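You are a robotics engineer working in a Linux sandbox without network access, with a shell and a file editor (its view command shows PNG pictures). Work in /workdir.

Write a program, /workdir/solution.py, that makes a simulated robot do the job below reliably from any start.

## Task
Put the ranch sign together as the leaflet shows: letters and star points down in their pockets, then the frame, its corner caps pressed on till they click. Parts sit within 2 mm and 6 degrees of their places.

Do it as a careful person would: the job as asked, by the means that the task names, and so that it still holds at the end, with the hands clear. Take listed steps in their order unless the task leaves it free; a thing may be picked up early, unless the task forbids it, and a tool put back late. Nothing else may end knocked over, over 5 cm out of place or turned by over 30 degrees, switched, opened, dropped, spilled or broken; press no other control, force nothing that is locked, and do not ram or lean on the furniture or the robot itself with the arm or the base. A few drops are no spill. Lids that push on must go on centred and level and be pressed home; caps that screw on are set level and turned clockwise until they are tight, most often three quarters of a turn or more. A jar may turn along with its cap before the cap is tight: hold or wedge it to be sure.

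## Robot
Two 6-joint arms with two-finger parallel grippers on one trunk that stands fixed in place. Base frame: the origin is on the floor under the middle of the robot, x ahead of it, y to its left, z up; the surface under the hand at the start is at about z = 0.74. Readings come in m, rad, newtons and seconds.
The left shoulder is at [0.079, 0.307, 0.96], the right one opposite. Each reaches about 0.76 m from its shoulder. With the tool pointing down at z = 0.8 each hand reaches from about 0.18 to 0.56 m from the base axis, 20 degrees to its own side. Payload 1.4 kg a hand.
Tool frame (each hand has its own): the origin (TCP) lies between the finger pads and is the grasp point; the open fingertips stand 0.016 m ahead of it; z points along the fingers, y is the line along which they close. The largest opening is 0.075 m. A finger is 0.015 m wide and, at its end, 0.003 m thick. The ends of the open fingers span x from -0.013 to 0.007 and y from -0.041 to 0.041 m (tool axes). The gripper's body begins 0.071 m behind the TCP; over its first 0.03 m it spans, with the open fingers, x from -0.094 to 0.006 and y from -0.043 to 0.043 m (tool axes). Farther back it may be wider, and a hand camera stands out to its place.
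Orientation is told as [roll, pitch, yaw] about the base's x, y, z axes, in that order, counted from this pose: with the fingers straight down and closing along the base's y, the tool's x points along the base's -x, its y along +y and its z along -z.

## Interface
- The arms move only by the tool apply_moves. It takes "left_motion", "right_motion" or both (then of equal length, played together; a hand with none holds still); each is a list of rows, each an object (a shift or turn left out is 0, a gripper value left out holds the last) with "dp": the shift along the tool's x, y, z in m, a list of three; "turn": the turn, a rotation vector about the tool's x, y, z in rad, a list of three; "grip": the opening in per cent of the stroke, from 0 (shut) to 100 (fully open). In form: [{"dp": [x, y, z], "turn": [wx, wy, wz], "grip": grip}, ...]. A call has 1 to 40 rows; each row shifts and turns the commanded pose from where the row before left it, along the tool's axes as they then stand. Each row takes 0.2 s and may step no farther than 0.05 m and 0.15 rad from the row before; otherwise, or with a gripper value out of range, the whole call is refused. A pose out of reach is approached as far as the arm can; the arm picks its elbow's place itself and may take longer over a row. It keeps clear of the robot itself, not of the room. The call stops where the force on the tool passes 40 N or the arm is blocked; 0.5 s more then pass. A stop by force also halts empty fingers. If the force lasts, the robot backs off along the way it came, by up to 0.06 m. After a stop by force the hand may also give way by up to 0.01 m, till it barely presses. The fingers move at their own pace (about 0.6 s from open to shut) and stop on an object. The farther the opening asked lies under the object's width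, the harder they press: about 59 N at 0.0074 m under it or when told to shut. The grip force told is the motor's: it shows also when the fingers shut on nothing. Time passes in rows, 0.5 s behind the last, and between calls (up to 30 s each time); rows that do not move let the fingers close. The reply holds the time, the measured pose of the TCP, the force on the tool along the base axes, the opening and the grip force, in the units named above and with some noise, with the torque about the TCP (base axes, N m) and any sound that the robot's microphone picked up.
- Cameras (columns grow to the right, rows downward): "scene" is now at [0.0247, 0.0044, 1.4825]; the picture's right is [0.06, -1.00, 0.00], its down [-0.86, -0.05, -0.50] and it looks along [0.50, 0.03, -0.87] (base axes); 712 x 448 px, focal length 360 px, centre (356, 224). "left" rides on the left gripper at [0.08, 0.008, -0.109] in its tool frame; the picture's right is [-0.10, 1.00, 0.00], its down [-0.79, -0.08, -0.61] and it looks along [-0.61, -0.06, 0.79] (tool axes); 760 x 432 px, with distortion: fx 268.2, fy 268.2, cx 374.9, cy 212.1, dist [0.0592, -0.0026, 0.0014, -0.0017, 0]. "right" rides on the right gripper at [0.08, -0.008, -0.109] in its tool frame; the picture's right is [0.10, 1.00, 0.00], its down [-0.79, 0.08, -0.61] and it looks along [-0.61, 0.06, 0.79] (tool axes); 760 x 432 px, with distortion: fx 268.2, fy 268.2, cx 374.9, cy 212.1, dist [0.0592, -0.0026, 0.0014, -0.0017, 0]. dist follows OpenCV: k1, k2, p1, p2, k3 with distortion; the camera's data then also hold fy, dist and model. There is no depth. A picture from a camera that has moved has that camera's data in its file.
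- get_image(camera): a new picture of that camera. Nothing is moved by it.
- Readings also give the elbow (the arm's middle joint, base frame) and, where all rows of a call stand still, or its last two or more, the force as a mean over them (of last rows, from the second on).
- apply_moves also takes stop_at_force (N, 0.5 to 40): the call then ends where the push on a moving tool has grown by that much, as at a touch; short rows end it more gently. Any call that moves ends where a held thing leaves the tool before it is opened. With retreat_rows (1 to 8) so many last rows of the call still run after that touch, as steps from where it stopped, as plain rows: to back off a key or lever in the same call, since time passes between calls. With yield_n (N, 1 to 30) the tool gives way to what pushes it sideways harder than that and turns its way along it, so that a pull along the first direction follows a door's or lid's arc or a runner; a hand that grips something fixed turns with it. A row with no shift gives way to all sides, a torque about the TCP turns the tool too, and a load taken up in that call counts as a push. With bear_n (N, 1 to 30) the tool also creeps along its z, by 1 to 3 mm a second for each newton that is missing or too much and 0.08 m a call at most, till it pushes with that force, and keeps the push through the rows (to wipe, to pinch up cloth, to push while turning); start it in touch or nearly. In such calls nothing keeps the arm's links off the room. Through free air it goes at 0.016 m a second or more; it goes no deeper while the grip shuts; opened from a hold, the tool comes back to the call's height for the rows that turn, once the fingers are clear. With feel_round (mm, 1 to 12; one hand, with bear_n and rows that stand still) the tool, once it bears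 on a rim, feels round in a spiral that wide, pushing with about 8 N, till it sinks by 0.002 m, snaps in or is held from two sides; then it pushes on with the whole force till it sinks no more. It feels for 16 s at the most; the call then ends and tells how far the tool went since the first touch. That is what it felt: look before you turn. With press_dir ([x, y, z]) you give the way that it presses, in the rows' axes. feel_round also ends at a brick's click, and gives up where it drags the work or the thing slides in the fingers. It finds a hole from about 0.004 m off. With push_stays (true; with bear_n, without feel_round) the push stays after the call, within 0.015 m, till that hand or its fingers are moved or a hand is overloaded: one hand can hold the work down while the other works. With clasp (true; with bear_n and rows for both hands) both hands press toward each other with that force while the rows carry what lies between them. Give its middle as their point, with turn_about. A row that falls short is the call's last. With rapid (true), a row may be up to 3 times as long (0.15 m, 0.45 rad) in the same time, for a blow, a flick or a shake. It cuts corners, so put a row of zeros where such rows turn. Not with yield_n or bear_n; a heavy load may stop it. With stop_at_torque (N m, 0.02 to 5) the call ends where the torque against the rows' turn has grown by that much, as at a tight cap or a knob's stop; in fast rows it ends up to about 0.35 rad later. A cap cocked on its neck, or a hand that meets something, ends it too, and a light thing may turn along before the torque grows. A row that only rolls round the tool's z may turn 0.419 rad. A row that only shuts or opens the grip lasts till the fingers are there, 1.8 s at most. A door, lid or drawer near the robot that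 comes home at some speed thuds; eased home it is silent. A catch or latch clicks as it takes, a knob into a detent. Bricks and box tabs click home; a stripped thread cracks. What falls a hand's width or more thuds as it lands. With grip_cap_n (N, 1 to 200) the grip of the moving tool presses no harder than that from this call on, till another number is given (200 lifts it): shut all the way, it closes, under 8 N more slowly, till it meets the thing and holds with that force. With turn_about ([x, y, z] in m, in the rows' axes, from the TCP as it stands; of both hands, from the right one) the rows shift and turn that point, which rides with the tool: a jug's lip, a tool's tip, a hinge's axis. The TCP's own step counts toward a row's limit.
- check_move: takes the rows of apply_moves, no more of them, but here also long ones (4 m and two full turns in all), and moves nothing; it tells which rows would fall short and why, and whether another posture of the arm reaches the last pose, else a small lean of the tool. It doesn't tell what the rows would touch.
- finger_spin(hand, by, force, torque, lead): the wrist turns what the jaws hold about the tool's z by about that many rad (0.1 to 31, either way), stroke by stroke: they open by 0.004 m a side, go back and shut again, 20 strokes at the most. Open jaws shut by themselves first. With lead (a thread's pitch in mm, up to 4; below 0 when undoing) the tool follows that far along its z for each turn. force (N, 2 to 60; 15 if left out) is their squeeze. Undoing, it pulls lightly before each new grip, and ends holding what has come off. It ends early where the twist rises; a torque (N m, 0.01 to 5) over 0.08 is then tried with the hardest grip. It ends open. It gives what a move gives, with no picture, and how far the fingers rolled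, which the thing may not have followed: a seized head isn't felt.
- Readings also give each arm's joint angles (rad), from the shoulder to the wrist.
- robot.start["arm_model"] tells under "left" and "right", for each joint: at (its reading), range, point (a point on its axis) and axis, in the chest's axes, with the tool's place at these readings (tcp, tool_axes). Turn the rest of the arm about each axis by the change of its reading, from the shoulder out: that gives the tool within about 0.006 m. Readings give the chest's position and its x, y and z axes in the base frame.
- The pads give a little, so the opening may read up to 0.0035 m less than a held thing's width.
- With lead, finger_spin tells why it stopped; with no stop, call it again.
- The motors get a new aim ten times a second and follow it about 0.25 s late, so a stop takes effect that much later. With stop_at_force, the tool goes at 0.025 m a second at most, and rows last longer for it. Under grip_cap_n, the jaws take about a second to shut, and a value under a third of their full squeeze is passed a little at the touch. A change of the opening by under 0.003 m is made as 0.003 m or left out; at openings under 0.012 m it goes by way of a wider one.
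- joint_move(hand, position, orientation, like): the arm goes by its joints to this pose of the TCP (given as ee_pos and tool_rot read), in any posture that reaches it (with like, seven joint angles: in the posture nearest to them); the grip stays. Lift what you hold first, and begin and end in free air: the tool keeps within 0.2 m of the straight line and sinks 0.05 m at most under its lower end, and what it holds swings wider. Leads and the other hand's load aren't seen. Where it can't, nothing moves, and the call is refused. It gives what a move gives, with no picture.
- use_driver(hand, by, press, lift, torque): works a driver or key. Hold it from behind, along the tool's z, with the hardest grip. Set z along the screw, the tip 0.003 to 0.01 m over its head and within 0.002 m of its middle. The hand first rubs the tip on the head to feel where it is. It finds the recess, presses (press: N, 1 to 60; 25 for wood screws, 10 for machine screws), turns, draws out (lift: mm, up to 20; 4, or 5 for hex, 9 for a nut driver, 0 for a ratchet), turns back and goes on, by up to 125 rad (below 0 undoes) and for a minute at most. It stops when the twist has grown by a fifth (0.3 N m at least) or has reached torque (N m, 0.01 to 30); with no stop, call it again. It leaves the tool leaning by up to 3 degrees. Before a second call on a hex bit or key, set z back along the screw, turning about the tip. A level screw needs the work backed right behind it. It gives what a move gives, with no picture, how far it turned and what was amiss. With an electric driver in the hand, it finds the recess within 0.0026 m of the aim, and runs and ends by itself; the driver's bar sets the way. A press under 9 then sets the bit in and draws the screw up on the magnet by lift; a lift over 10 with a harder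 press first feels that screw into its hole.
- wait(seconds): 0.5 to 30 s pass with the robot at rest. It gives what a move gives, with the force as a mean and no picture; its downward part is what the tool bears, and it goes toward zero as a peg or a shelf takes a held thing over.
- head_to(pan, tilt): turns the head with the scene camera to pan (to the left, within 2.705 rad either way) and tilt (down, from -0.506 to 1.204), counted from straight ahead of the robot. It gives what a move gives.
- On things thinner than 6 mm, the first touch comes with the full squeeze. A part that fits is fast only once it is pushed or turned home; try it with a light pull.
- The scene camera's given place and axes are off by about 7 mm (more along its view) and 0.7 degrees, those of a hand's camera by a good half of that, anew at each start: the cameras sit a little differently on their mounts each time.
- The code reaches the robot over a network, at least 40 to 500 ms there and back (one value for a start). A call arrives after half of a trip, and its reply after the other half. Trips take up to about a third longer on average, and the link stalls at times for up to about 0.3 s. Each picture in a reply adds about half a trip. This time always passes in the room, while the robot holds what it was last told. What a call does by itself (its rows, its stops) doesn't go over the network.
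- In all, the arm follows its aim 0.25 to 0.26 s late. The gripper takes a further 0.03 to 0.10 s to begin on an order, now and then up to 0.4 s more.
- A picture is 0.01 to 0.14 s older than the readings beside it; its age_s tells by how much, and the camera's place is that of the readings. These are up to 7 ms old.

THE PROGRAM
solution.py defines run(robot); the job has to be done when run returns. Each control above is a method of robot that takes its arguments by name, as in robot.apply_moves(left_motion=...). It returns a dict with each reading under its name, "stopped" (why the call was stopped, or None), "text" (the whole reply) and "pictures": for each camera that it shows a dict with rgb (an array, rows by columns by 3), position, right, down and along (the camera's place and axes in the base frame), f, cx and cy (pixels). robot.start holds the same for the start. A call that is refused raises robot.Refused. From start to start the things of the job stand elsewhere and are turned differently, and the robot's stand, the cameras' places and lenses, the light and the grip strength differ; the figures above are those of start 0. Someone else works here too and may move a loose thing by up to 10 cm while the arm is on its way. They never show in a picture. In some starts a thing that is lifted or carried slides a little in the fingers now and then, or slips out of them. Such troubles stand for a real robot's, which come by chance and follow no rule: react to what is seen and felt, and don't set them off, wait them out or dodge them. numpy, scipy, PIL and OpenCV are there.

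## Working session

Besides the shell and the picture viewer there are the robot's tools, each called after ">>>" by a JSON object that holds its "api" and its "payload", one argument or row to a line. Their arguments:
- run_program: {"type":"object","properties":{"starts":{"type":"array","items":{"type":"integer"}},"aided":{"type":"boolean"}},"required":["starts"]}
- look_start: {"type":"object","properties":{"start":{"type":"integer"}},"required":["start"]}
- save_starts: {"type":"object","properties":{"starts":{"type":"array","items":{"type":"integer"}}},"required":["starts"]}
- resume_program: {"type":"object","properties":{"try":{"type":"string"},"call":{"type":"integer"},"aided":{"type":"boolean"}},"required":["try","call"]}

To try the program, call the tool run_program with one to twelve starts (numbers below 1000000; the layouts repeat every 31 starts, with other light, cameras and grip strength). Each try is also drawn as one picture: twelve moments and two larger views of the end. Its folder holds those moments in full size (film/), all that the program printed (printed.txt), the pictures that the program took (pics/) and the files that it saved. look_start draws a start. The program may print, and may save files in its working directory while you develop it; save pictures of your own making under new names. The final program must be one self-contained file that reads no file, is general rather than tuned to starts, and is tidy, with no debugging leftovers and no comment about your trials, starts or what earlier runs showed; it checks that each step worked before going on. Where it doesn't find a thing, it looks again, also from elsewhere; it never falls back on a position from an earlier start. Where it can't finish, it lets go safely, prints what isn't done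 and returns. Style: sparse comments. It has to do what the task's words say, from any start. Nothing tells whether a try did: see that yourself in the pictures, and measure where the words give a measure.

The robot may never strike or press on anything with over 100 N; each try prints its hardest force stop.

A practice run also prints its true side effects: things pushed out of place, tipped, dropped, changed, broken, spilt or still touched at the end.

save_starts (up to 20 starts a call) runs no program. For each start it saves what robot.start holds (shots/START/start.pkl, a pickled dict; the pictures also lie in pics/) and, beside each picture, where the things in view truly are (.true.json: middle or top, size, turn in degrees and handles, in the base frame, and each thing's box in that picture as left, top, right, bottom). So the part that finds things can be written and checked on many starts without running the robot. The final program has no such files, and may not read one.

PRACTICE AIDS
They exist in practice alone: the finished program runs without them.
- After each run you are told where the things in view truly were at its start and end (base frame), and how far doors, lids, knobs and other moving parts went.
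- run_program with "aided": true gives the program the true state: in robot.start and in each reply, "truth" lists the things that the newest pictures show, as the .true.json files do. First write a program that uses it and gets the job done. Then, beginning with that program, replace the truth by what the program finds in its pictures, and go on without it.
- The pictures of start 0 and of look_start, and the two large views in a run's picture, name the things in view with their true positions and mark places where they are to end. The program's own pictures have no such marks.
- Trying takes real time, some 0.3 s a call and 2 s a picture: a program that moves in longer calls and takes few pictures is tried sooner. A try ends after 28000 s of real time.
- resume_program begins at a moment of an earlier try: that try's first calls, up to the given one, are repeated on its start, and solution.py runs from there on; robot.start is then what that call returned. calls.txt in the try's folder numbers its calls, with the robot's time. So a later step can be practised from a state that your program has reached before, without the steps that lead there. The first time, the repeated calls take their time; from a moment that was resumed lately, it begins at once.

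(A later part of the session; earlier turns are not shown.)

```bash
cd /workdir; cat src/c_parts.py src/d_view.py
```

```text
# ---------------------------------------------------------------- the kit (mm; x right and y up on the sign)

TABLE_Z, FACE_Z = 0.74, 0.7575
POCKET, PIN_TOP = 4.4, 24.5
PINS = box(149, 103)
LETTERS = {
    "R": ([(-20, -26), (-9, -26), (-9, -6), (-2, -6), (7.5, -26), (20, -26), (10, -4.2), (18, 2), (18, 19),
           (11, 26), (-20, 26)], [[(-9, 4.6), (7.2, 4.6), (7.2, 15.8), (-9, 15.8)]]),
    "A": ([(-21, -26), (-9.7, -26), (-7, -16), (7, -16), (9.7, -26), (21, -26), (7, 26), (-7, 26)],
          [[(-4.7, -6.4), (4.7, -6.4), (0.8, 9), (-0.8, 9)]]),
    "N": ([(-20, -26), (-9, -26), (-9, 2), (-7, 2), (8, -26), (20, -26), (20, 26), (9, 26), (9, -2), (7, -2),
           (-8, 26), (-20, 26)], []),
    "C": ([(-20, -18), (-12, -26), (12, -26), (20, -18), (20, -8), (9, -8), (9, -15), (-9, -15), (-9, 15),
           (9, 15), (9, 8), (20, 8), (20, 18), (12, 26), (-12, 26), (-20, 18)], []),
    "H": ([(-20, -26), (-9, -26), (-9, -5.5), (9, -5.5), (9, -26), (20, -26), (20, 26), (9, 26), (9, 5.5),
           (-9, 5.5), (-9, 26), (-20, 26)], []),
}
KITE = np.array([(0, -23), (10.9, -8.25), (0.9, 23.1), (-0.9, 23.1), (-10.9, -8.25)])
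KITE_POCKET = np.array([(0, -23.6), (11.13, -8.05), (0, 27.1), (-11.13, -8.05)])
WOOD, WOOD_SIDE, BORE, IRON = (235, 175, 100), (130, 85, 40), (70, 40, 20), (50, 48, 46)


def grown(outline, by):
    P = np.array(outline, float)
    n = (np.roll(P, -1, 0) - P)[:, ::-1] * (1, -1)
    n /= np.linalg.norm(n, axis=1, keepdims=True)
    m = np.roll(n, 1, 0)
    return P + by * (n + m) / (1 + (n * m).sum(1, keepdims=True))


def star_shape():
    s = Shape()
    low, high, apex = s.ring(KITE, 0), s.ring(KITE, 16.8), s.ring([(0, -8.2)], 22.9)[0]
    s.band(low, high, (120, 30, 25), 0)
    for k in range(len(KITE)):
        s.face([[high[k - 1], high[k], apex]], (190, 55, 45), 1)
    return s


def rail_shape(half, lap_on_top):
    s, holes = Shape(), [circle(4.4, x) for x in (11 - half, half - 11)]
    for z, layer in ((0, 0), (8, 2)):
        if (z > 0) == lap_on_top:
            s.prism(box(half, 11), z, z + 8, WOOD, WOOD_SIDE, layer, holes, None, BORE)
        else:
            s.prism(box(half - 22.3, 11), z, z + 8, WOOD, WOOD_SIDE, layer)
    return s


class Kind:
    """A sort of part. Its frame lies in the middle of its underside; period is its symmetry about z."""

    def __init__(self, name, shape, outline, height, period, places):
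        self.name, self.shape, self.period = name, shape.done(), period
        self.outline, self.height = np.array(outline, float) * MM, height * MM
        self.radius = np.linalg.norm(self.outline, axis=1).max()
        self.places = [flat(x * MM, y * MM, z * MM, yaw) for x, y, z, yaw in places]


LETTER_KINDS = [Kind(name, Shape().prism(line, 0, 18, (235, 220, 185), (125, 95, 55), 0, holes), line, 18,
                     2 * np.pi / (1 + (name in "NH")), [(51 * (k - 2), -53.62, -POCKET, 0)])
                for k, (name, (line, holes)) in enumerate(LETTERS.items())]
STAR = Kind("star point", star_shape(), KITE, 23, 2 * np.pi,
            [(-27.8 * np.sin(a), 30.3 + 27.8 * np.cos(a), -POCKET, a) for a in np.arange(5) * 72 * DEG])
SHORT = Kind("short rail", rail_shape(114, False), box(114, 11), 16, np.pi,
             [(x, 0, 0, np.pi / 2) for x in (149, -149)])
LONG = Kind("long rail", rail_shape(160, True), box(160, 11), 16, np.pi, [(0, y, 0, 0) for y in (103, -103)])
CAP = Kind("cap", Shape().lathe([(9.9, 0), (9.9, 11.7), (8.6, 13.7), (5.2, 15.5), (0.5, 16)], IRON, IRON),
           circle(10), 16, 0, [(x, y, 16, 0) for x, y in PINS])
KINDS = LETTER_KINDS + [STAR, SHORT, LONG, CAP]


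def board_shape():
    pockets = [grown(LETTERS[k.name][0], 0.27) + k.places[0][:2, 3] / MM for k in LETTER_KINDS]
    pockets += [KITE_POCKET @ T[:2, :2].T + T[:2, 3] / MM for T in STAR.places]
    s = Shape().prism(box(178.9, 132.8), -17.5, -8.4, (205, 150, 90), (120, 80, 40))
    s.face([s.ring(box(140, 95), -POCKET)], (160, 100, 55), 2)
    return s.prism(box(160, 114.2), -8.4, 0, (105, 72, 52), (40, 22, 12), 3, pockets, -POCKET).done()


def pin_shape(foot):
    return Shape().lathe([(4, foot), (4, PIN_TOP - 1), (3, PIN_TOP)], (130, 100, 55), (235, 195, 135)).done()


BOARD, PIN = board_shape(), {foot: pin_shape(foot) for foot in (0, 8, 16)}

# The left gripper's outlines as its camera sees them (tool axes, mm), each with the way it goes as the jaws open.
PALM = [(0, [(-0.1, -39.7, -70.7), (0.5, 42.9, -70.8), (-0.5, 42.9, -79.7), (-14.3, 52.2, -83.5),
             (-13.9, 53.2, -120), (-13.8, -47.8, -120), (-17.8, -47.1, -74.1), (2.4, -35.4, -75.6)]),
        (1, [(5.7, -35, -64.8), (7.9, -32.2, -64.5), (5.9, 23.9, -63.1), (4.1, 25.3, -69.1), (-23.5, 25.5, -69),
             (-18.2, -35.6, -70.2), (7.3, -34.9, -69.6)])]
FINGERS = [(-1, [(6, -0.2, 15.6), (6.2, -2.8, 15.5), (6.6, -7.4, -12.1), (6.9, -24.7, -54.2), (7, -24.6, -62.3),
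                 (-44.3, -24.6, -62.4), (-46.7, 5.2, -62.5), (-52.3, -1.9, -40.8), (-17.5, -0.2, 1.6),
                 (-4.5, 0, 15.5)]),
           (1, [(6.2, 0.1, 14.9), (-4.4, 0.1, 15.3), (-17.6, 0.1, 0.9), (-45.1, 1.9, -30.6), (-40.6, -2.4, -61.8),
                (4, 25.4, -69.2), (6.2, 23.7, -49.7), (6.7, 7.5, -12.2), (6.3, 2.7, 15.7)])]


def gripper_shape(outlines, sign, width):
    s = Shape()
    for way, line in outlines:
        P = (np.array(line) * MM + (0, way * width / 2, 0)) * (1, sign, 1)
        facing = np.cross(P, np.roll(P, -1, 0)).sum(0) @ (lens_place(sign)[:3, 3] - P.mean(0)) > 0
        s.face([s.points(P)[::1 if facing else -1]], (52, 50, 48), 0)
    return s.done()


def lens_place(sign):
    axes = [(-0.0979 * sign, 0.9952, 0), (-0.7862, -0.0774 * sign, -0.6131), (-0.6101, -0.06 * sign, 0.7901)]
    return tidy(pose(np.array(axes).T, (0.0803, 0.0079 * sign, -0.1088)))


# ---------------------------------------------------------------- pictures

FINE = 4
HALF = 3
NEAR = 0.012


def clip_near(P):
    out = []
    for a, b in zip(P, np.roll(P, -1, 0)):
        if a[2] >= NEAR:
            out.append(a)
        if (a[2] >= NEAR) != (b[2] >= NEAR):
            out.append(a + (b - a) * (NEAR - a[2]) / (b[2] - a[2]))
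    return np.array(out)


class Fit:
    """A fitted pose, with its covariance, the share of its edges that were seen, and their number."""

    def __init__(self, T, cov=None, share=0.0, count=0):
        self.T, self.cov, self.share, self.count = T, cov, share, count


class View:
    """A picture in which shapes are fitted by their edges. Poses are in the camera's frame."""

    def __init__(self, pic):
        self.rgb = np.asarray(pic["rgb"], np.float32)
        self.soft = cv2.GaussianBlur(self.rgb, (0, 0), 0.6)
        self.h, self.w = self.rgb.shape[:2]
        self.f, self.c = pic["f"], np.array([pic["cx"], pic["cy"]])
        self.dist = np.array(pic.get("dist", np.zeros(5)), float)
        self.told = tidy(pose(np.array([pic["right"], pic["down"], pic["along"]]).T, pic["position"]))
        self.even = self.read(np.stack(np.meshgrid(np.arange(self.w), np.arange(self.h)), -1), self.rgb)

    def project(self, X):
        return X[..., :2] / np.maximum(X[..., 2:], 1e-4) * self.f + self.c

    def distort(self, uv):
        x, y = np.moveaxis((uv - self.c) / self.f, -1, 0)
        k1, k2, p1, p2, k3 = self.dist
        r = np.minimum(x * x + y * y, 9)
        g = 1 + r * (k1 + r * (k2 + r * k3))
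        return np.stack([x * g + 2 * p1 * x * y + p2 * (r + 2 * x * x),
                         y * g + p1 * (r + 2 * y * y) + 2 * p2 * x * y], -1) * self.f + self.c

    def read(self, uv, image=None):
        raw = self.distort(uv).astype(np.float32)
        return cv2.remap(self.soft if image is None else image, raw, None, cv2.INTER_CUBIC,
                         borderMode=cv2.BORDER_REPLICATE)

    def inside(self, uv, edge=2):
        raw = self.distort(uv)
        return ((raw >= edge) & (raw <= (self.w - 1 - edge, self.h - 1 - edge))).all(-1)

    def paint(self, items):
        """Face numbers, FINE times finer than the picture; later items cover earlier ones."""
        ids = np.zeros((self.h * FINE, self.w * FINE), np.uint16)
        firsts, colours, first = [], [np.array([[140.0, 135, 128]])], 1
        for shape, T in items:
            X, eye = apply(T, shape.V), inv(T)[:3, 3]
            uv = self.project(X)
            fine = np.round(((uv + 0.5) * FINE - 0.5).clip(-1e5, 1e5) * 16).astype(np.int32)
            away = shape.centres - eye
            front = (away * shape.normals).sum(1) < 0
            for f in np.lexsort((-(away ** 2).sum(1), shape.layers)):
                if not front[f]:
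                    continue
                loops = []
                for loop in shape.faces[f][0]:
                    if X[loop, 2].min() >= NEAR:
                        loops.append(fine[loop])
                    elif X[loop, 2].max() > NEAR:
                        cut = self.project(clip_near(X[loop]))
                        loops.append(np.round(((cut + 0.5) * FINE - 0.5) * 16).astype(np.int32))
                if loops:
                    cv2.fillPoly(ids, loops, int(first + f), cv2.LINE_8, 4)
            firsts.append(first)
            colours.append(shape.colours)
            first += len(shape.faces)
        return ids, firsts + [first], np.vstack(colours)

    def tint(self, ids, colours):
        """The faces' colours as this picture shows them."""
        small = ids[FINE // 2::FINE, FINE // 2::FINE]
        cross = cv2.getStructuringElement(cv2.MORPH_CROSS, (3, 3))
        pure = cv2.erode(small, cross) == cv2.dilate(small, cross)
        k, seen = small[pure], self.even[pure]
        n = np.bincount(k, minlength=len(colours))[:, None]
        total = np.stack([np.bincount(k, seen[:, c], len(colours)) for c in range(3)], 1)
        return (total + 12 * colours) / (n + 12)

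    def edge_points(self, shape, T, gap):
        eye = inv(T)[:3, 3]
        front = ((shape.centres - eye) * shape.normals).sum(1) < 0
        a, b, f, g = shape.edges.T
        live = np.flatnonzero(np.where(shape.soft, front[f] != front[g], front[f] | front[g]))
        A, B = shape.V[a[live]], shape.V[b[live]]
        depth = np.maximum(apply(T, (A + B) / 2)[:, 2], 0.1)
        n = np.maximum(np.linalg.norm(B - A, axis=1) * self.f / depth / gap, 1).astype(int)
        e = np.repeat(np.arange(len(live)), n)
        s = (np.arange(n.sum()) - np.repeat(np.cumsum(n) - n, n) + 0.5) / n[e]
        return live[e], s, A[e] + (B - A)[e] * s[:, None], (B - A)[e]

    def measure(self, items, moving, reach, gap, tinted, hidden):
        """Slides the painted profile of each edge point across the picture and scores each shift."""
        ids, firsts, colours = self.paint(items)
        if tinted:
            colours = self.tint(ids, colours)
        rows = []
        for k in moving:
            shape, T = items[k]
            edge, s, P, along = self.edge_points(shape, T, gap)
            rows.append(np.c_[apply(T, P), along @ T[:3, :3].T, shape.edges[edge, 2:] + firsts[k],
                              edge, s, np.full(len(s), k)])
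        rows = np.vstack(rows)
        rows = rows[(rows[:, 2] > 0.03) & self.inside(self.project(rows[:, :3]), 5)]
        if len(rows) < 6:
            return None
        X = rows[:, :3]
        uv = self.project(X)
        t = self.project(X + 0.01 * rows[:, 3:6]) - uv
        t /= np.linalg.norm(t, axis=1, keepdims=True) + 1e-12
        n = t[:, ::-1] * (1, -1)

        def grid(across):
            return (uv[:, None, None] + n[:, None, None] * across[:, None, None]
                    + t[:, None, None] * np.array([-1.0, 0, 1])[:, None])

        across = np.arange(-(HALF + 1) * 4, (HALF + 1) * 4 + 1) / 4
        fine = np.round((grid(across) + 0.5) * FINE - 0.5).astype(int)
        faces = ids[fine[..., 1].clip(0, self.h * FINE - 1), fine[..., 0].clip(0, self.w * FINE - 1)]
        middle = faces[:, np.abs(across) <= 0.5, 1]
        keep = ((middle == rows[:, 6:7]) | (middle == rows[:, 7:8])).any(1)
        if hidden is not None:
            cell = np.round(uv).astype(int)
            keep &= ~hidden[cell[:, 1].clip(0, self.h - 1), cell[:, 0].clip(0, self.w - 1)]
        model, m = colours[faces].mean(2), len(across) // 2
        model[:, m - 1], model[:, m + 1] = model[:, m - 2], model[:, m + 2]
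        model[:, m] = (model[:, m - 2] + model[:, m + 2]) / 2
        model = 4 * gaussian_filter1d(model, 4 * 0.95, axis=1, order=1, mode="nearest")[:, 4:-4:2]
        taper = np.cos(np.linspace(-1.2, 1.2, model.shape[1]))[:, None] ** 2
        power = (model ** 2 * taper).sum((1, 2))
        keep &= power > 40
        if keep.sum() < 6:
            return None
        rows, X, uv, n, t, model, power = (v[keep] for v in (rows, X, uv, n, t, model, power))
        spots = grid(np.arange(-(reach + HALF) * 2 - 1, (reach + HALF) * 2 + 2) / 2)
        seen = self.read(spots.reshape(len(X), -1, 2)).reshape(len(X), -1, 3, 3).mean(2)
        seen = np.lib.stride_tricks.sliding_window_view(seen[:, 2:] - seen[:, :-2], model.shape[1], axis=1)
        dot = np.einsum("jdck,jkc->jd", seen, (model * taper).astype(np.float32))
        own = np.einsum("jdck,jdck,k->jd", seen, seen, taper[:, 0].astype(np.float32))
        score = dot / np.sqrt(power[:, None] * (own + 0.04 * power[:, None] + 25))
        return X, uv, n, score.clip(0, 1) ** 2, dot / np.sqrt(power[:, None]), rows[:, 8:]

    def slopes(self, X, n, frame):
        """How far each edge point moves across its edge as the frame shifts and turns."""
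        z = X[:, 2:]
        g = np.c_[n, -(n * X[:, :2]).sum(1, keepdims=True) / z] * self.f / z
        g = g @ frame[:3, :3]
        return np.c_[g, np.cross(apply(inv(frame), X), g)]

    @staticmethod
    def peaks(score, strength, expect, width):
        reach = (score.shape[1] - 1) / 4
        at = np.arange(score.shape[1]) / 2 - reach
        top = np.zeros(score.shape, bool)
        top[:, 1:-1] = (strength[:, 1:-1] >= strength[:, :-2]) & (strength[:, 1:-1] > strength[:, 2:])
        k = (top * score * np.exp(-0.5 * ((at - expect[:, None]) / width) ** 2)).argmax(1).clip(1, len(at) - 2)
        j = np.arange(len(k))
        a, b, c = strength[j, k - 1], strength[j, k], strength[j, k + 1]
        off = at[k] + (0.25 * (a - c) / np.minimum(a - 2 * b + c, -1e-6)).clip(-0.5, 0.5)
        return off, score[j, k] * top[j, k], b

    def fit(self, items, moving, frame, sigma, reaches=(6, 3, 2), gap=4.0, hidden=None):
        """Moves the items numbered in moving, which ride on frame, onto their edges in the picture."""
        items, total, rng, frame = list(items), np.zeros(6), np.random.default_rng(0), tidy(frame)
        info = np.diag(1 / sigma ** 2) if sigma.ndim == 1 else np.linalg.inv(sigma)
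        root, start, result = np.linalg.cholesky(np.linalg.inv(info)), frame, Fit(frame)
        for turn, reach in enumerate(reaches):
            found = self.measure(items, moving, reach, gap * (1 + (reach > 8)), turn > 0 and reach <= 3, hidden)
            if found is None:
                return Fit(frame)
            X, _, n, score, strength, _ = found
            J, step = self.slopes(X, n, frame), np.zeros(6)
            if reach > 4:
                step = self.search(J, score, reach, root * (1 if turn == 0 else 0.4), rng)
            for width in (2.0, 1.2, 0.8, 0.6):
                off, quality, contrast = self.peaks(score, strength, J @ step, 1.5 * width)
                miss = off - J @ step
                w = quality ** 2 / (0.16 + (4 / np.maximum(contrast, 1)) ** 2) / (1 + (miss / width) ** 2) ** 2 / 2
                H = J.T * w @ J + info
                step = np.linalg.solve(H, J.T * w @ off - info @ total)
            move = frame @ to_pose(step) @ inv(frame)
            frame = tidy(move @ frame)
            total = to_vec(inv(start) @ frame)
            for k in moving:
                items[k] = (items[k][0], move @ items[k][1])
            good = (quality > 0.45) & (np.abs(off - J @ step) < 0.8)
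            result = Fit(frame, np.linalg.inv(H), float(good.mean()), int(good.sum()))
        return result

    @staticmethod
    def search(J, score, reach, root, rng):
        rows, best, size = np.arange(len(J))[:, None], np.zeros((6, 1)), 1.0
        back = np.linalg.inv(root)
        weight = np.sqrt((J @ np.linalg.inv(J.T @ J + back.T @ back) * J).sum(1))
        weight /= weight.sum() + 1e-12
        scale = min(1.0, 0.6 * reach / np.median(np.linalg.norm(J @ root, axis=1)))
        for blur, count in ((reach / 5, 1500), (reach / 8, 600), (reach / 14, 400), (0.6, 300)):
            field = gaussian_filter1d(maximum_filter1d(score ** 2, 1 + 2 * int(blur), 1), 2 * max(blur, 0.6), 1)
            field = np.pad(field, ((0, 0), (1, 1)))
            tries = np.c_[best, best[:, rng.integers(best.shape[1], size=count)]
                          + scale * size * root @ rng.standard_normal((6, count))]
            k = np.round(2 * (J @ tries + reach) + 1).astype(int).clip(0, field.shape[1] - 1)
            value = weight @ field[rows, k] - 0.003 * ((back @ tries) ** 2).sum(0)
            best, size = tries[:, np.argsort(-value)[:8]], size * 0.45
        return best[:, 0]
```

```bash
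cd /workdir; cat src/e_arm.py
```

```text
# ---------------------------------------------------------------- arms

DOWN = np.diag([-1.0, 1, -1])
UPPER, FORE, BEND, WRIST = 0.264, np.hypot(0.245, 0.06), np.arctan2(0.06, 0.245), 0.074
GRIP = np.array([0.044, 0, 0.1663])
JOINT_LOW = np.array([-1.9, -1.5, 0.0, -1.53, -1.53, -2.05])
JOINT_HIGH = np.array([1.9, 2.05, 3.05, 1.53, 1.53, 2.05])
STROKE = 0.075


def tool(p, heading=0.0, lean=0.0, bank=0.0):
    return pose(rz(heading) @ rx(bank) @ ry(-lean) @ DOWN, p)


def forward(q):
    """The tool's pose seen from the shoulder, and gravity's torque on each joint."""
    a, s, e, w, v, r = q
    pitch = np.pi - s - e - w
    elbow = UPPER * np.sin(s)
    wrist = elbow + FORE * np.sin(s + e - BEND)
    hub = np.array([0.02 + wrist + WRIST * np.sin(pitch), 0,
                    UPPER * np.cos(s) + FORE * np.cos(s + e - BEND) - WRIST * np.cos(pitch)])
    link = ry(-pitch)
    R = link @ rx(v) @ DOWN @ rz(r)
    arm = R @ (0.009, 0, 0.056)
    hand, twist = hub[0] - 0.02 + arm[0], np.array([-arm[1], arm[0], 0])
    load = 9.8 * np.array([0, 0.65 * elbow + 0.55 * (elbow + wrist) + 1.3 * hand,
                           0.55 * (wrist - elbow) + 1.3 * (hand - elbow), 1.3 * (hand - wrist),
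                           1.3 * twist @ link[:, 0], 1.3 * twist @ R[:, 2]])
    return pose(rz(a) @ R, rz(a) @ (hub + R @ GRIP)), load


def backward(T):
    """Joint angles for tool poses seen from the shoulder, and how much reach is left (m)."""
    R = T[..., :3, :3]
    x, y, z = np.moveaxis(T[..., :3, 3] - R @ GRIP, -1, 0)
    a = np.arctan2(y, x)
    c, s = np.cos(a)[..., None], np.sin(a)[..., None]
    out, side = c * R[..., 0, :] + s * R[..., 1, :], c * R[..., 1, :] - s * R[..., 0, :]
    pitch = np.arctan2(out[..., 2], -R[..., 2, 2])
    x, z = np.hypot(x, y) - 0.02 - WRIST * np.sin(pitch), z + WRIST * np.cos(pitch)
    fold = np.arccos(np.clip((x * x + z * z - UPPER ** 2 - FORE ** 2) / (2 * UPPER * FORE), -1, 1))
    lift = np.arctan2(x, z) - np.arctan2(FORE * np.sin(fold), UPPER + FORE * np.cos(fold))
    q = [a, lift, fold + BEND, np.pi - pitch - lift - fold - BEND, np.arcsin(side[..., 2].clip(-1, 1)),
         np.arctan2(side[..., 0], side[..., 1])]
    return np.stack(q, -1), UPPER + FORE - np.hypot(x, z)


class Link:
    """The robot and its newest readings."""

    def __init__(self, robot):
        self.robot, self.now = robot, robot.start

    def call(self, name, **args):
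        self.now = getattr(self.robot, name)(**args)
        return self.now

    def picture(self, camera):
        return View(self.robot.get_image(camera=camera)["pictures"][camera])


class Body:
    """Where an arm truly is, given its joint readings: a Kalman filter fed by the hand's camera.

    The state holds joint offsets, joint flex, the shoulder's place, the lens's place on the hand,
    and a remainder that holds only near the present posture.
    """

    FLEX = np.array([0, 0.0005, 0.001, 0.008, 0.008, 0.008])
    REST = spread(0.7, 0.7, 0.7, 0.2, 0.2, 0.2)
    NOISE = spread(0.12, 0.12, 0.12, 0.04, 0.04, 0.04)

    def __init__(self, sign):
        self.shoulder, self.lens = np.array([0.06, 0.3 * sign, 0.96]), lens_place(sign)
        self.z = np.r_[np.zeros(6), self.FLEX, np.zeros(15)]
        self.P = np.diag(np.r_[np.full(6, 0.03), 0.7 * self.FLEX + 1e-6, 0.012, 0.012, 0.001,
                               spread(2.3, 2.3, 4.5, 0.25, 0.25, 0.25), self.REST] ** 2)
        self.q = np.zeros(6)

    def hand(self, q, z=None):
        z = self.z if z is None else z
        T = forward(q + z[:6] + z[6:12] * forward(q)[1])[0]
        T[:3, 3] += self.shoulder + z[12:15]
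        return T @ to_pose(z[21:])

    def mount(self, z=None):
        return self.lens @ to_pose((self.z if z is None else z)[15:21])

    def camera(self, z=None):
        return self.hand(self.q, z) @ self.mount(z)

    def rough(self, T):
        """Readings and spare reach for any number of true tool poses."""
        q, slack = backward(shift(*-(self.shoulder + self.z[12:15])) @ T @ inv(to_pose(self.z[21:])))
        return q - self.z[:6], slack

    def readings(self, T):
        q = aim = self.rough(T)[0]
        for _ in range(2):
            q = aim - self.z[6:12] * forward(q)[1]
        return q

    def arrive(self, q):
        keep = np.exp(-norm(q - self.q) / 0.8)
        fade = np.r_[np.ones(21), np.full(6, keep)]
        self.q, self.z, self.P = q, self.z * fade, self.P * np.outer(fade, fade)
        self.P[21:, 21:] += np.diag((1 - keep ** 2) * self.REST ** 2 + self.NOISE ** 2)

    def slopes(self, seen):
        """How the pose that seen(state) gives changes with the state."""
        back = inv(seen(self.z))
        return np.array([to_vec(back @ seen(self.z + d)) for d in 1e-5 * np.eye(len(self.z))]).T / 1e-5

    def doubt(self, frame):
        J = self.slopes(lambda z: inv(self.camera(z)) @ frame)
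        return J @ self.P @ J.T

    def learn(self, seen, found, noise):
        before = self.z
        for _ in range(3):
            J = self.slopes(seen)
            gain = self.P @ J.T @ np.linalg.inv(J @ self.P @ J.T + noise)
            miss = to_vec(inv(seen(self.z)) @ found)
            self.z = before + gain @ (miss + J @ (self.z - before))
            if norm(miss) < 0.01:
                break
        self.P = self.P - gain @ J @ self.P
        self.P = (self.P + self.P.T) / 2


class Arm:
    """Moves one arm between true poses. The motors' aim leads each joint by its friction and its load."""

    FRICTION = np.array([4.5, 16, 7, 5, 7, 8]) * 0.001
    SAG = np.array([0, -2, -2.5, 0.7, 0, 0]) * 0.001
    STIFFNESS = np.array([80.0, 80, 80, 10, 10, 10])

    def __init__(self, link, side):
        self.link, self.side, self.sign = link, side, 1 if side == "left" else -1
        self.body, self.held, self.grasp = Body(self.sign), None, None
        self.take_readings()
        self.rest()

    def rest(self):
        self.aim, self.goal, self.play = self.body.q, self.body.q, np.zeros(6)

    def reading(self, name):
        return self.link.now[self.side + "_" + name]

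    def take_readings(self):
        R = Rotation.from_euler("xyz", self.reading("tool_rot")).as_matrix() @ DOWN
        self.body.arrive(backward(pose(R, self.reading("ee_pos") - self.body.shoulder))[0])
        self.width = self.reading("gripper_width")

    @property
    def at(self):
        return self.body.hand(self.body.q)

    def picture(self):
        view = self.link.picture(self.side)
        self.body.arrive(backward(shift(*-self.body.shoulder) @ view.told @ inv(self.body.lens))[0])
        return view

    def send(self, aims, opening=None, **options):
        """Plays joint aims, a row each; returns why the call stopped, if it did."""
        rows = []
        for aim in aims:
            A, B = forward(self.aim)[0], forward(aim)[0]
            step = to_vec(inv(A) @ B)
            n = int(max(norm(step[:3]) / 0.049, norm(step[3:]) / 0.148)) + 1
            poses = [between(A, B, k / n) for k in range(n + 1)]
            for step in (to_vec(inv(P) @ Q) for P, Q in zip(poses, poses[1:])):
                rows.append({"dp": step[:3].tolist(), "turn": step[3:].tolist()})
            self.aim = aim
        if opening is not None:
            rows[0]["grip"] = float(np.clip(100 * opening / STROKE, 0, 100))
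        for k in range(0, len(rows), 40):
            stopped = self.link.call("apply_moves", **{self.side + "_motion": rows[k:k + 40]}, **options)["stopped"]
            self.take_readings()
            if stopped:
                self.rest()
                return stopped

    def follow(self, path, loads=None, opening=None, **options):
        """Goes through these joint readings, with these torques to spare for what the hand pushes on."""
        aims = []
        for q, load in zip(path, np.zeros(len(path)) if loads is None else loads):
            self.play, self.goal = np.clip(self.play + (q - self.goal) / 0.001, -1, 1), q
            aims.append(q + self.SAG + self.play * self.FRICTION + load / self.STIFFNESS)
        return self.send(aims + aims[-1:], opening, **options)

    def line(self, A, B, pace):
        """Readings along a straight line, slowing toward its end."""
        w = to_vec(inv(A) @ B)
        n = int(np.ceil(max(norm(w[:3]) / pace, norm(w[3:]) / 0.13, 1e-6)))
        parts = list(np.arange(1, n + 1) / n)
        if norm(w[:3]) > 0.008:
            parts[-1:] = [1 - 0.35 / n, 1]
        return [self.body.readings(between(A, B, s)) for s in parts]

    def go(self, T, pace=0.015, **options):
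        return self.follow(self.line(self.at, T, pace), **options)

    def work(self, steps, **options):
        """Plays steps of (rows, the tool's pose, a force to push with, the point of the tool that pushes)."""
        path, loads, last, before = [], [], self.body.hand(self.goal), np.zeros(6)
        for rows, T, force, point in steps:
            q = self.body.readings(T)
            moves = np.array([apply(self.body.hand(q + d), point) for d in 1e-5 * np.eye(6)])
            load = (moves - apply(self.body.hand(q), point)) @ force / 1e-5
            for s in np.arange(1, rows + 1) / rows:
                path.append(self.body.readings(between(last, T, s)))
                loads.append(before + s * (load - before))
            last, before = T, load
        return self.follow(path, loads, **options)

    def jump(self, T):
        self.aim = self.goal = self.body.readings(T)
        told, self.play = forward(self.aim)[0], np.zeros(6)
        self.link.call("joint_move", hand=self.side, position=(told[:3, 3] + self.body.shoulder).tolist(),
                       orientation=Rotation.from_matrix(told[:3, :3] @ DOWN).as_euler("xyz").tolist())
        self.take_readings()

    def grip(self, opening, force=200):
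        self.send([self.aim], opening, grip_cap_n=force)

    def travel(self, T, ceiling, opening=None):
        """Rises, swings over by the joints, clear of the ceiling height, and comes down at T."""
        body = self.body
        points = HAND_POINTS
        if self.held:
            points = np.vstack([points, apply(self.grasp, self.held.kind.shape.V)])

        def lifted(A):
            return shift(z=max(0.0, ceiling - apply(A, points)[:, 2].min())) @ A

        here = self.at
        start, end = lifted(here), lifted(T)
        a, b = body.readings(start), body.readings(end)
        n = int(np.ceil(max(norm(start[:3, 3] - end[:3, 3]) / 0.04, np.abs(b - a).max() / 0.12,
                            norm(to_vec(inv(start) @ end)[3:]) / 0.13, 1)))
        path = self.line(here, start, 0.025) if start[2, 3] > here[2, 3] + MM else []
        for s in np.r_[np.arange(1, n) / n, 1 - 0.35 / n, 1]:
            path.append(body.readings(lifted(body.hand(a + (b - a) * s))))
        if end[2, 3] > T[2, 3] + MM:
            path += self.line(end, T, 0.02)
        return self.follow(path, None, opening)
```

```bash
cd /workdir; cat src/f_bench.py src/g_survey.py
```

```text
# ---------------------------------------------------------------- what lies where

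class Part:
    def __init__(self, kind, T):
        self.kind, self.T, self.place = kind, T, None

    def __str__(self):
        return "letter " + self.kind.name if self.kind in LETTER_KINDS else self.kind.name


def hull(points):
    return points[cv2.convexHull(np.float32(points), returnPoints=False)[:, 0]]


def outline_at(outline, T):
    return outline @ T[:2, :2].T + T[:2, 3]


class Block:
    """A convex obstacle with upright sides, under a level top and perhaps a slope (normal, offset)."""

    def __init__(self, corners, top, slope=None):
        P = hull(np.array(corners, float))
        n = (np.roll(P, -1, 0) - P)[:, ::-1] * (1, -1)
        self.normals = n / np.linalg.norm(n, axis=1, keepdims=True)
        self.offsets, self.top, self.slope = (self.normals * P).sum(1), top, slope
        self.middle = P.mean(0)
        self.radius = np.linalg.norm(P - self.middle, axis=1).max()

    def beside(self, X):
        return (X[..., :2] @ self.normals.T - self.offsets).max(-1)

    def gap(self, X):
        gap = np.maximum(self.beside(X), X[..., 2] - self.top)
        return gap if self.slope is None else np.maximum(gap, X @ self.slope[0] - self.slope[1])


def level(T, z=None):
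    return flat(T[0, 3], T[1, 3], T[2, 3] if z is None else z, yaw_of(T))


class Bench:
    """The board and the parts, in a frame that the board defines and that is close to the base frame."""

    def __init__(self, board):
        self.board, self.parts, self.others = board, [], []

    def goal(self, kind, place):
        return self.board @ kind.places[place]

    def placed(self, kind):
        return {p.place: p for p in self.parts if p.kind is kind and p.place is not None}

    def floor(self, xy):
        u, v = np.abs(apply(inv(self.board), (xy[0], xy[1], 0))[:2])
        return FACE_Z if u < 0.160 and v < 0.114 else TABLE_Z

    def scenery(self, camera, without=()):
        """Shapes in painting order as (shape, pose in the camera's frame, part); True stands for the board."""
        eye, back = camera[:3, 3], inv(camera)
        rank = {SHORT: 1, LONG: 2, CAP: 4}
        rows = [(-1, 0, BOARD, self.board, True)]
        for p in self.parts:
            if p not in without:
                rows.append((0 if p.place is None else rank.get(p.kind, 0), -norm(p.T[:3, 3] - eye),
                             p.kind.shape, p.T, p))
        for x, y in PINS:
            foot = 16 if int(y < 0) in self.placed(LONG) else 8 if int(x < 0) in self.placed(SHORT) else 0
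            rows.append((3, 0, PIN[foot], self.board @ shift(x * MM, y * MM), True))
        return [(shape, back @ T, owner) for _, _, shape, T, owner in sorted(rows, key=lambda r: r[:2])]


class Sight:
    """A picture of a hand's camera, with all that is expected in it."""

    def __init__(self, bench, arm, view=None):
        self.bench, self.arm, self.body = bench, arm, arm.body
        self.view = view or arm.picture()
        self.hand = [gripper_shape(outlines, arm.sign, arm.width) for outlines in (FINGERS, PALM)]

    def expected(self, camera):
        arm, hand = self.arm, inv(self.body.mount())
        rows = self.bench.scenery(camera, [arm.held]) + [(self.hand[0], hand, arm)]
        if arm.held:
            rows.append((arm.held.kind.shape, hand @ arm.grasp, arm.held))
        return [r for r in rows + [(self.hand[1], hand, arm)]
                if r[2] is arm or self.view.inside(self.view.project(apply(r[1], r[0].V)), -150).any()]

    def fit(self, owners, frame, cov, reaches, gap=3.0, camera=None):
        rows = self.expected(self.body.camera() if camera is None else camera)
        moving = [k for k, r in enumerate(rows) if any(r[2] is o for o in owners)]
        if not moving:
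            return Fit(frame)
        return self.view.fit([r[:2] for r in rows], moving, frame, cov, reaches, gap)

    def own_hand(self):
        """Learns where the lens sits from the gripper's outline."""
        body, hand = self.body, inv(self.body.mount())
        fit = self.view.fit([(shape, hand) for shape in self.hand], [0, 1], np.eye(4),
                            spread(2.5, 2.5, 4, 0.3, 0.3, 0.3), (24, 10, 3, 2))
        if fit.share > 0.5:
            seen = body.mount()
            noise = fit.cov + np.diag(spread(0.2, 0.2, 0.4, 0.06, 0.06, 0.06) ** 2)
            body.learn(lambda z: inv(body.mount(z)) @ seen, fit.T, noise)
        return fit.share > 0.5

    def board(self, tries=2):
        """Finds the board and learns from it where the arm is."""
        body, board = self.body, self.bench.board
        owners = [True] + [p for p in self.bench.parts if p.place is not None]
        cov = 2 * body.doubt(board) + np.diag(spread(0.5, 0.5, 0.5, 0.1, 0.1, 0.1) ** 2)
        root, rng, best = np.linalg.cholesky(cov), np.random.default_rng(1), Fit(None)
        unsure = np.sqrt(np.trace(cov[:3, :3])) > 0.008
        for k in range(tries):
            frame = inv(body.camera()) @ board @ to_pose(0.6 * (k > 0) * root @ rng.standard_normal(6))
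            reaches = (40, 20, 8, 3, 2) if unsure else (20, 8, 3, 2) if k else (8, 3, 2)
            fit = self.fit(owners, frame, cov * (1 + 3 * (k > 0)), reaches, 4.0, board @ inv(frame))
            if fit.share > best.share and fit.count > 80:
                best = fit
            if best.share > 0.55:
                break
        if best.share > 0.42:
            self.board_fit = best
            body.learn(lambda z: inv(body.camera(z)) @ board, best.T, 2 * best.cov)
        return best.share > 0.42

    def lying(self, part, loose=6.0, turn=6.0):
        """Fits a part that stands on the table or the board; its pose is given as this arm sees it."""
        camera = self.body.camera()
        sigma = spread(loose, loose, 0.2, 0.1, 0.1, turn if part.kind.period else 0.01)
        frame = inv(camera) @ part.T
        reach = int(np.clip(2.5 * loose * MM * self.view.f / max(frame[2, 3], 0.1) + turn / 2, 6, 36))
        fit = self.fit([part], frame, sigma, (reach, 8, 3, 2)[int(reach < 12):], 2.0)
        fit.T = camera @ fit.T
        return fit

    def in_hand(self, sigma, reaches=(8, 3, 2)):
        """Fits the held part; its pose is given in the tool's frame."""
        mount = self.body.mount()
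        fit = self.fit([self.arm.held], inv(mount) @ self.arm.grasp, sigma, reaches, 2.0)
        fit.T = mount @ fit.T
        return fit


# ---------------------------------------------------------------- the table from the head's camera

CELL = 0.002
TABLE = np.array([(-0.64, -0.218), (0.64, -0.218), (0.64, 0.46), (-0.64, 0.46)])


def ramp(x, zero, one):
    return np.clip((x - zero) / (one - zero), 0, 1).astype(np.float32)


def disc(size):
    return cv2.getStructuringElement(cv2.MORPH_ELLIPSE, (size, size))


def blobs(mask, least):
    _, labels, stats, _ = cv2.connectedComponentsWithStats(mask.astype(np.uint8))
    return [np.argwhere(labels == k)[:, ::-1] for k in np.argsort(-stats[:, 4]) if k and stats[k, 4] >= least]


class Chart:
    """A picture laid flat on a level plane; columns run along x and rows along y."""

    def __init__(self, view, camera, low, high, z, cell=CELL):
        self.eye, self.low, self.z, self.cell = camera[:3, 3], np.array(low), z, cell
        self.xy = np.stack(np.meshgrid(*(np.arange(a, b, cell) for a, b in zip(low, high))), -1)
        uv = view.project(apply(inv(camera), np.insert(self.xy, 2, z, -1)))
        self.rgb, self.seen = view.read(uv, view.rgb), view.inside(uv)

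    def cast(self, X, z):
        """Where the rays through these points meet another height."""
        return self.eye + (X - self.eye) * (z - self.eye[2]) / (X[..., 2:] - self.eye[2])

    def cells(self, X):
        return (self.cast(X, self.z)[..., :2] - self.low) / self.cell

    def point(self, cell, z):
        return self.cast(np.insert(self.low + np.array(cell) * self.cell, 2, self.z, -1), z)

    def cover(self, X, grow=0):
        mask = np.zeros(self.seen.shape, np.uint8)
        cv2.fillConvexPoly(mask, np.round(hull(self.cells(X))).astype(np.int32), 1)
        return cv2.dilate(mask, disc(1 + 2 * grow)) > 0

    def turned(self, image, yaw):
        """The image turned so that the direction yaw runs along its rows, and the way back."""
        size = int(np.hypot(*image.shape))
        M = np.c_[rz(yaw)[:2, :2], np.array(image.shape[::-1]) / 2 - rz(yaw)[:2, :2] @ (size / 2, size / 2)]
        return cv2.warpAffine(image, M, (size, size), flags=cv2.INTER_LINEAR | cv2.WARP_INVERSE_MAP), M


def best_of(score):
    _, top, _, at = cv2.minMaxLoc(score)
    return top, np.array(at, float)


def find_board(view):
    chart = Chart(view, view.told, (0.22, -0.4), (0.85, 0.5), FACE_Z, 0.004)
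    r, g, b = np.moveaxis(chart.rgb / np.median(chart.rgb[chart.seen], 0), -1, 0)
    brown, found = np.float32((r > 1.25 * b) & (r > 1.1 * g) & chart.seen), []
    for yaw in np.arange(-120, -59, 4) * DEG:
        image, back = chart.turned(brown, yaw)
        top, at = best_of(2 * cv2.blur(image, (89, 67)) - cv2.blur(image, (99, 77)))
        found.append((top, yaw, *chart.point(back @ (*at, 1), FACE_Z)))
    _, yaw, x, y, z = max(found)
    return flat(x, y, z, yaw)


class Survey:
    """Finds the loose parts, and whatever else stands on the table, by their colours and outlines."""

    def __init__(self, view, bench=None):
        self.view, self.bench = view, bench or Bench(find_board(view))
        self.camera = self.aim_camera(bench is None)
        if self.camera is None:
            return
        bench = self.bench
        table = apply(bench.board, np.insert(TABLE, 2, TABLE_Z - FACE_Z, 1))
        chart = self.chart = Chart(view, self.camera, table.min(0)[:2] - 0.05, table.max(0)[:2] + 0.03, FACE_Z)
        self.known = chart.cover(table) | chart.cover(table + (0, 0, 0.018)) & chart.seen
        self.board = chart.cover(apply(bench.board, BOARD.V), 1)
        r, g, b = np.moveaxis(chart.rgb / self.table_grey(), -1, 0)
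        brightest = np.maximum(r, np.maximum(g, b))
        self.cream, self.red = ramp(np.minimum(g, b), 1.12, 1.42), ramp(r - 1.9 * g + 0.5 * b, -0.1, 0.2)
        self.wood = ramp(r - b, 0.25, 0.5) * ramp(g, 0.7, 0.9) * ramp(g / (r + 0.01), 0.92, 0.86)
        self.dark = ramp(brightest, 0.72, 0.5) * ramp(r - b, 0.2, 0.08)
        self.vivid = brightest - np.minimum(r, np.minimum(g, b)) > 0.35
        self.known &= cv2.morphologyEx(np.uint8(brightest < 0.62) * ~self.board, cv2.MORPH_OPEN, disc(17)) == 0
        self.leaflet = self.find_leaflet()
        for part in bench.parts:
            if part.place is not None:
                self.known &= ~chart.cover(apply(part.T, part.kind.shape.V), 1)

    def aim_camera(self, first):
        """Where the camera is, by the board's outline. The first picture fixes the board's own place."""
        bench, told = self.bench, self.view.told
        rows = [row for row in bench.scenery(told) if row[2] is True or row[2].place is not None]
        fit = self.view.fit([row[:2] for row in rows], range(len(rows)), inv(told) @ bench.board,
                            spread(15, 15, 8, 0.7, 0.7, 2), (16, 8, 3, 2), 3)
        if fit.share < 0.4:
            return None
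        if first:
            bench.board = level(told @ fit.T, FACE_Z)
        return bench.board @ inv(fit.T)

    def table_grey(self):
        rgb, free = self.chart.rgb, self.known & ~self.board
        grey = np.median(rgb[free], 0)
        n = rgb / grey
        bare = np.float32(free & (np.ptp(n, axis=-1) < 0.15) & (n[..., 1] > 0.6) & (n[..., 1] < 1.25))
        return (cv2.blur(rgb * bare[..., None], (41, 41)) + 0.1 * grey) / (cv2.blur(bare, (41, 41)) + 0.1)[..., None]

    def find_leaflet(self):
        """The upright white sheet, as an obstacle that leans back from its foot."""
        view, chart = self.view, self.chart
        grey = np.median(chart.rgb[self.known & ~self.board], 0)
        white = np.uint8((view.even > np.minimum(1.35 * grey, 235)).all(-1))
        white[int(0.62 * view.h):] = 0
        for pixels in blobs(white, 1500)[:3]:
            outline = np.float32(hull(pixels))
            quad = cv2.approxPolyDP(outline, 0.03 * cv2.arcLength(outline, True), True)[:, 0]
            if len(quad) != 4:
                continue
            quad = quad[np.argsort(-quad[:, 1])]
            rays = apply(self.camera, np.c_[(quad - view.c) / view.f, np.ones(4)])
            A, B, C, D = chart.cast(rays, TABLE_Z)
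            if not 0.2 < norm(A - B) < 0.6 or norm(A + B - 2 * self.bench.board[:3, 3]) > 0.9:
                continue
            top = np.clip(chart.eye[2] - (chart.eye[2] - TABLE_Z) * norm(A - B) / norm(C - D), 0.9, 1.1)
            C, D = chart.cast(rays[2:], top)
            along = (B - A) / norm(B - A)
            normal = np.cross(along, (C + D - A - B) / 2)
            normal *= np.sign(normal @ (chart.eye - A)) / norm(normal)
            back = -0.25 * normal[:2] / norm(normal[:2])
            feet = [A[:2] - 0.005 * along[:2], B[:2] + 0.005 * along[:2]]
            self.known &= ~chart.cover(np.array([A, B, C, D]), 2)
            return Block(feet + [p + back for p in feet], top, (normal, normal @ A + 0.005))

    def stencil(self, kind, T, origin, size):
        """Weights for a part's look at T: for its top or whole outline, and against a rim round it."""
        X, fine = apply(T, kind.shape.V), np.zeros((4 * size, 4 * size), np.uint8)
        cells = self.chart.cells(X) - origin
        loops = [cells[loop] for loop in kind.shape.faces[-1][0]] if kind in LETTER_KINDS else [hull(cells)]
        cv2.fillPoly(fine, [np.round(4 * loop + 1.5).astype(np.int32) for loop in loops], 255)
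        inside = cv2.GaussianBlur(cv2.resize(fine, (size, size), interpolation=cv2.INTER_AREA) / np.float32(255),
                                  (0, 0), 0.6)
        weights = (2 * inside - 1) * cv2.dilate(np.uint8(inside > 0.5), disc(7))
        return np.float32(weights / np.abs(weights).sum())

    def small_parts(self, kinds, colour):
        """Candidates as (score, part) at each patch of this colour."""
        chart, found = self.chart, []
        size = 2 * int(kinds[0].radius / CELL + 9)
        field = np.pad((2 * colour - 1) * self.known, size)
        solid = cv2.morphologyEx(np.uint8(colour * self.known > 0.5), cv2.MORPH_OPEN, disc(3))
        for cells in blobs(cv2.morphologyEx(solid, cv2.MORPH_CLOSE, disc(5)), 25)[:14]:
            middle = cells.mean(0).round()
            low, high = np.minimum(cells.min(0) + 3, middle - 6), np.maximum(cells.max(0) - 3, middle + 6)
            (x0, y0), (x1, y1) = (low + size // 2).astype(int), (high + 3 * size // 2).astype(int)
            floor = self.bench.floor(chart.point(middle, FACE_Z + 0.01))
            spot = chart.point(middle, floor + 0.012)
            for kind in kinds:
                yaws = np.arange(0, kind.period or 1e-6, 7.5 * DEG)
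                scores = np.array([cv2.matchTemplate(field[y0:y1, x0:x1], self.stencil(
                    kind, flat(*spot[:2], floor, yaw), middle - size // 2, size), cv2.TM_CCORR) for yaw in yaws])
                for _ in range(1 + int(len(cells) * CELL ** 2 > 2.2 * kind.radius ** 2) * 2):
                    k, j, i = np.unravel_index(scores.argmax(), scores.shape)
                    at = chart.point(low + (i, j), floor + 0.012)
                    found.append((scores[k, j, i], Part(kind, flat(*at[:2], floor, yaws[k]))))
                    scores[:, max(j - 6, 0):j + 7, max(i - 6, 0):i + 7] = -1
        return found

    def rails(self):
        chart, found = self.chart, []
        face = chart.cover(apply(self.bench.board, np.insert(box(0.16, 0.114), 2, 0, 1)), 0)
        field = np.float32((2 * self.wood - 1) * (self.known & (face | ~self.board)))
        field = cv2.resize(field, None, fx=0.5, fy=0.5, interpolation=cv2.INTER_AREA)
        for yaw in np.arange(0, 180, 1.5) * DEG:
            image, back = chart.turned(field, yaw)
            for kind in (LONG, SHORT):
                n = 2 * int(kind.outline[:, 0].max() / CELL / 2) + 1
                inside, longer, wider = (cv2.boxFilter(image, -1, size, normalize=False)
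                                         for size in ((n, 5), (n + 12, 5), (n, 9)))
                score = (0.5 * inside / (5 * n) - 0.3 * (longer - inside) / 60 - 0.2 * (wider - inside) / (4 * n))
                score[inside < 0.3 * 5 * n] = 0
                for _ in range(3):
                    top, at = best_of(score)
                    if top < 0.4:
                        break
                    cv2.rectangle(score, tuple((at - (n, 3)).astype(int)), tuple((at + (n, 3)).astype(int)), 0, -1)
                    cell = 2 * (back @ (*at, 1)) + 0.5
                    floor = self.bench.floor(chart.point(cell, FACE_Z + 0.016))
                    found.append((top, Part(kind, flat(*chart.point(cell, floor + 0.016)[:2], floor, yaw))))
        return found

    def loose_parts(self):
        """The best candidates that don't overlap, no more of a kind than are still to be placed."""
        found = (self.small_parts(LETTER_KINDS, self.cream) + self.small_parts([STAR], self.red)
                 + self.small_parts([CAP], self.dark) + self.rails())
        parts, taken = [], np.zeros(self.known.shape, bool)
        for score, part in sorted(found, key=lambda row: -row[0]):
            kind = part.kind
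            if score < 0.45 or sum(p.kind is kind for p in parts) + len(self.bench.placed(kind)) >= len(kind.places):
                continue
            cover = self.chart.cover(apply(part.T, np.insert(kind.outline, 2, kind.height, 1)))
            if (cover & taken).sum() < 0.25 * cover.sum():
                part.score = score
                parts.append(part)
                taken |= cover
        return parts

    def obstacles(self, parts):
        chart, rest = self.chart, (self.vivid | (self.cream > 0.5)) & self.known & ~self.board
        for part in parts:
            rest &= ~chart.cover(apply(part.T, part.kind.shape.V), 4)
        things = [chart.point(cells, TABLE_Z + 0.012)[:, :2] for cells in blobs(cv2.erode(np.uint8(rest), disc(3)), 60)]
        return [Block(grown(hull(P), 0.005), TABLE_Z + 0.03) for P in things] + [self.leaflet] * bool(self.leaflet)
```

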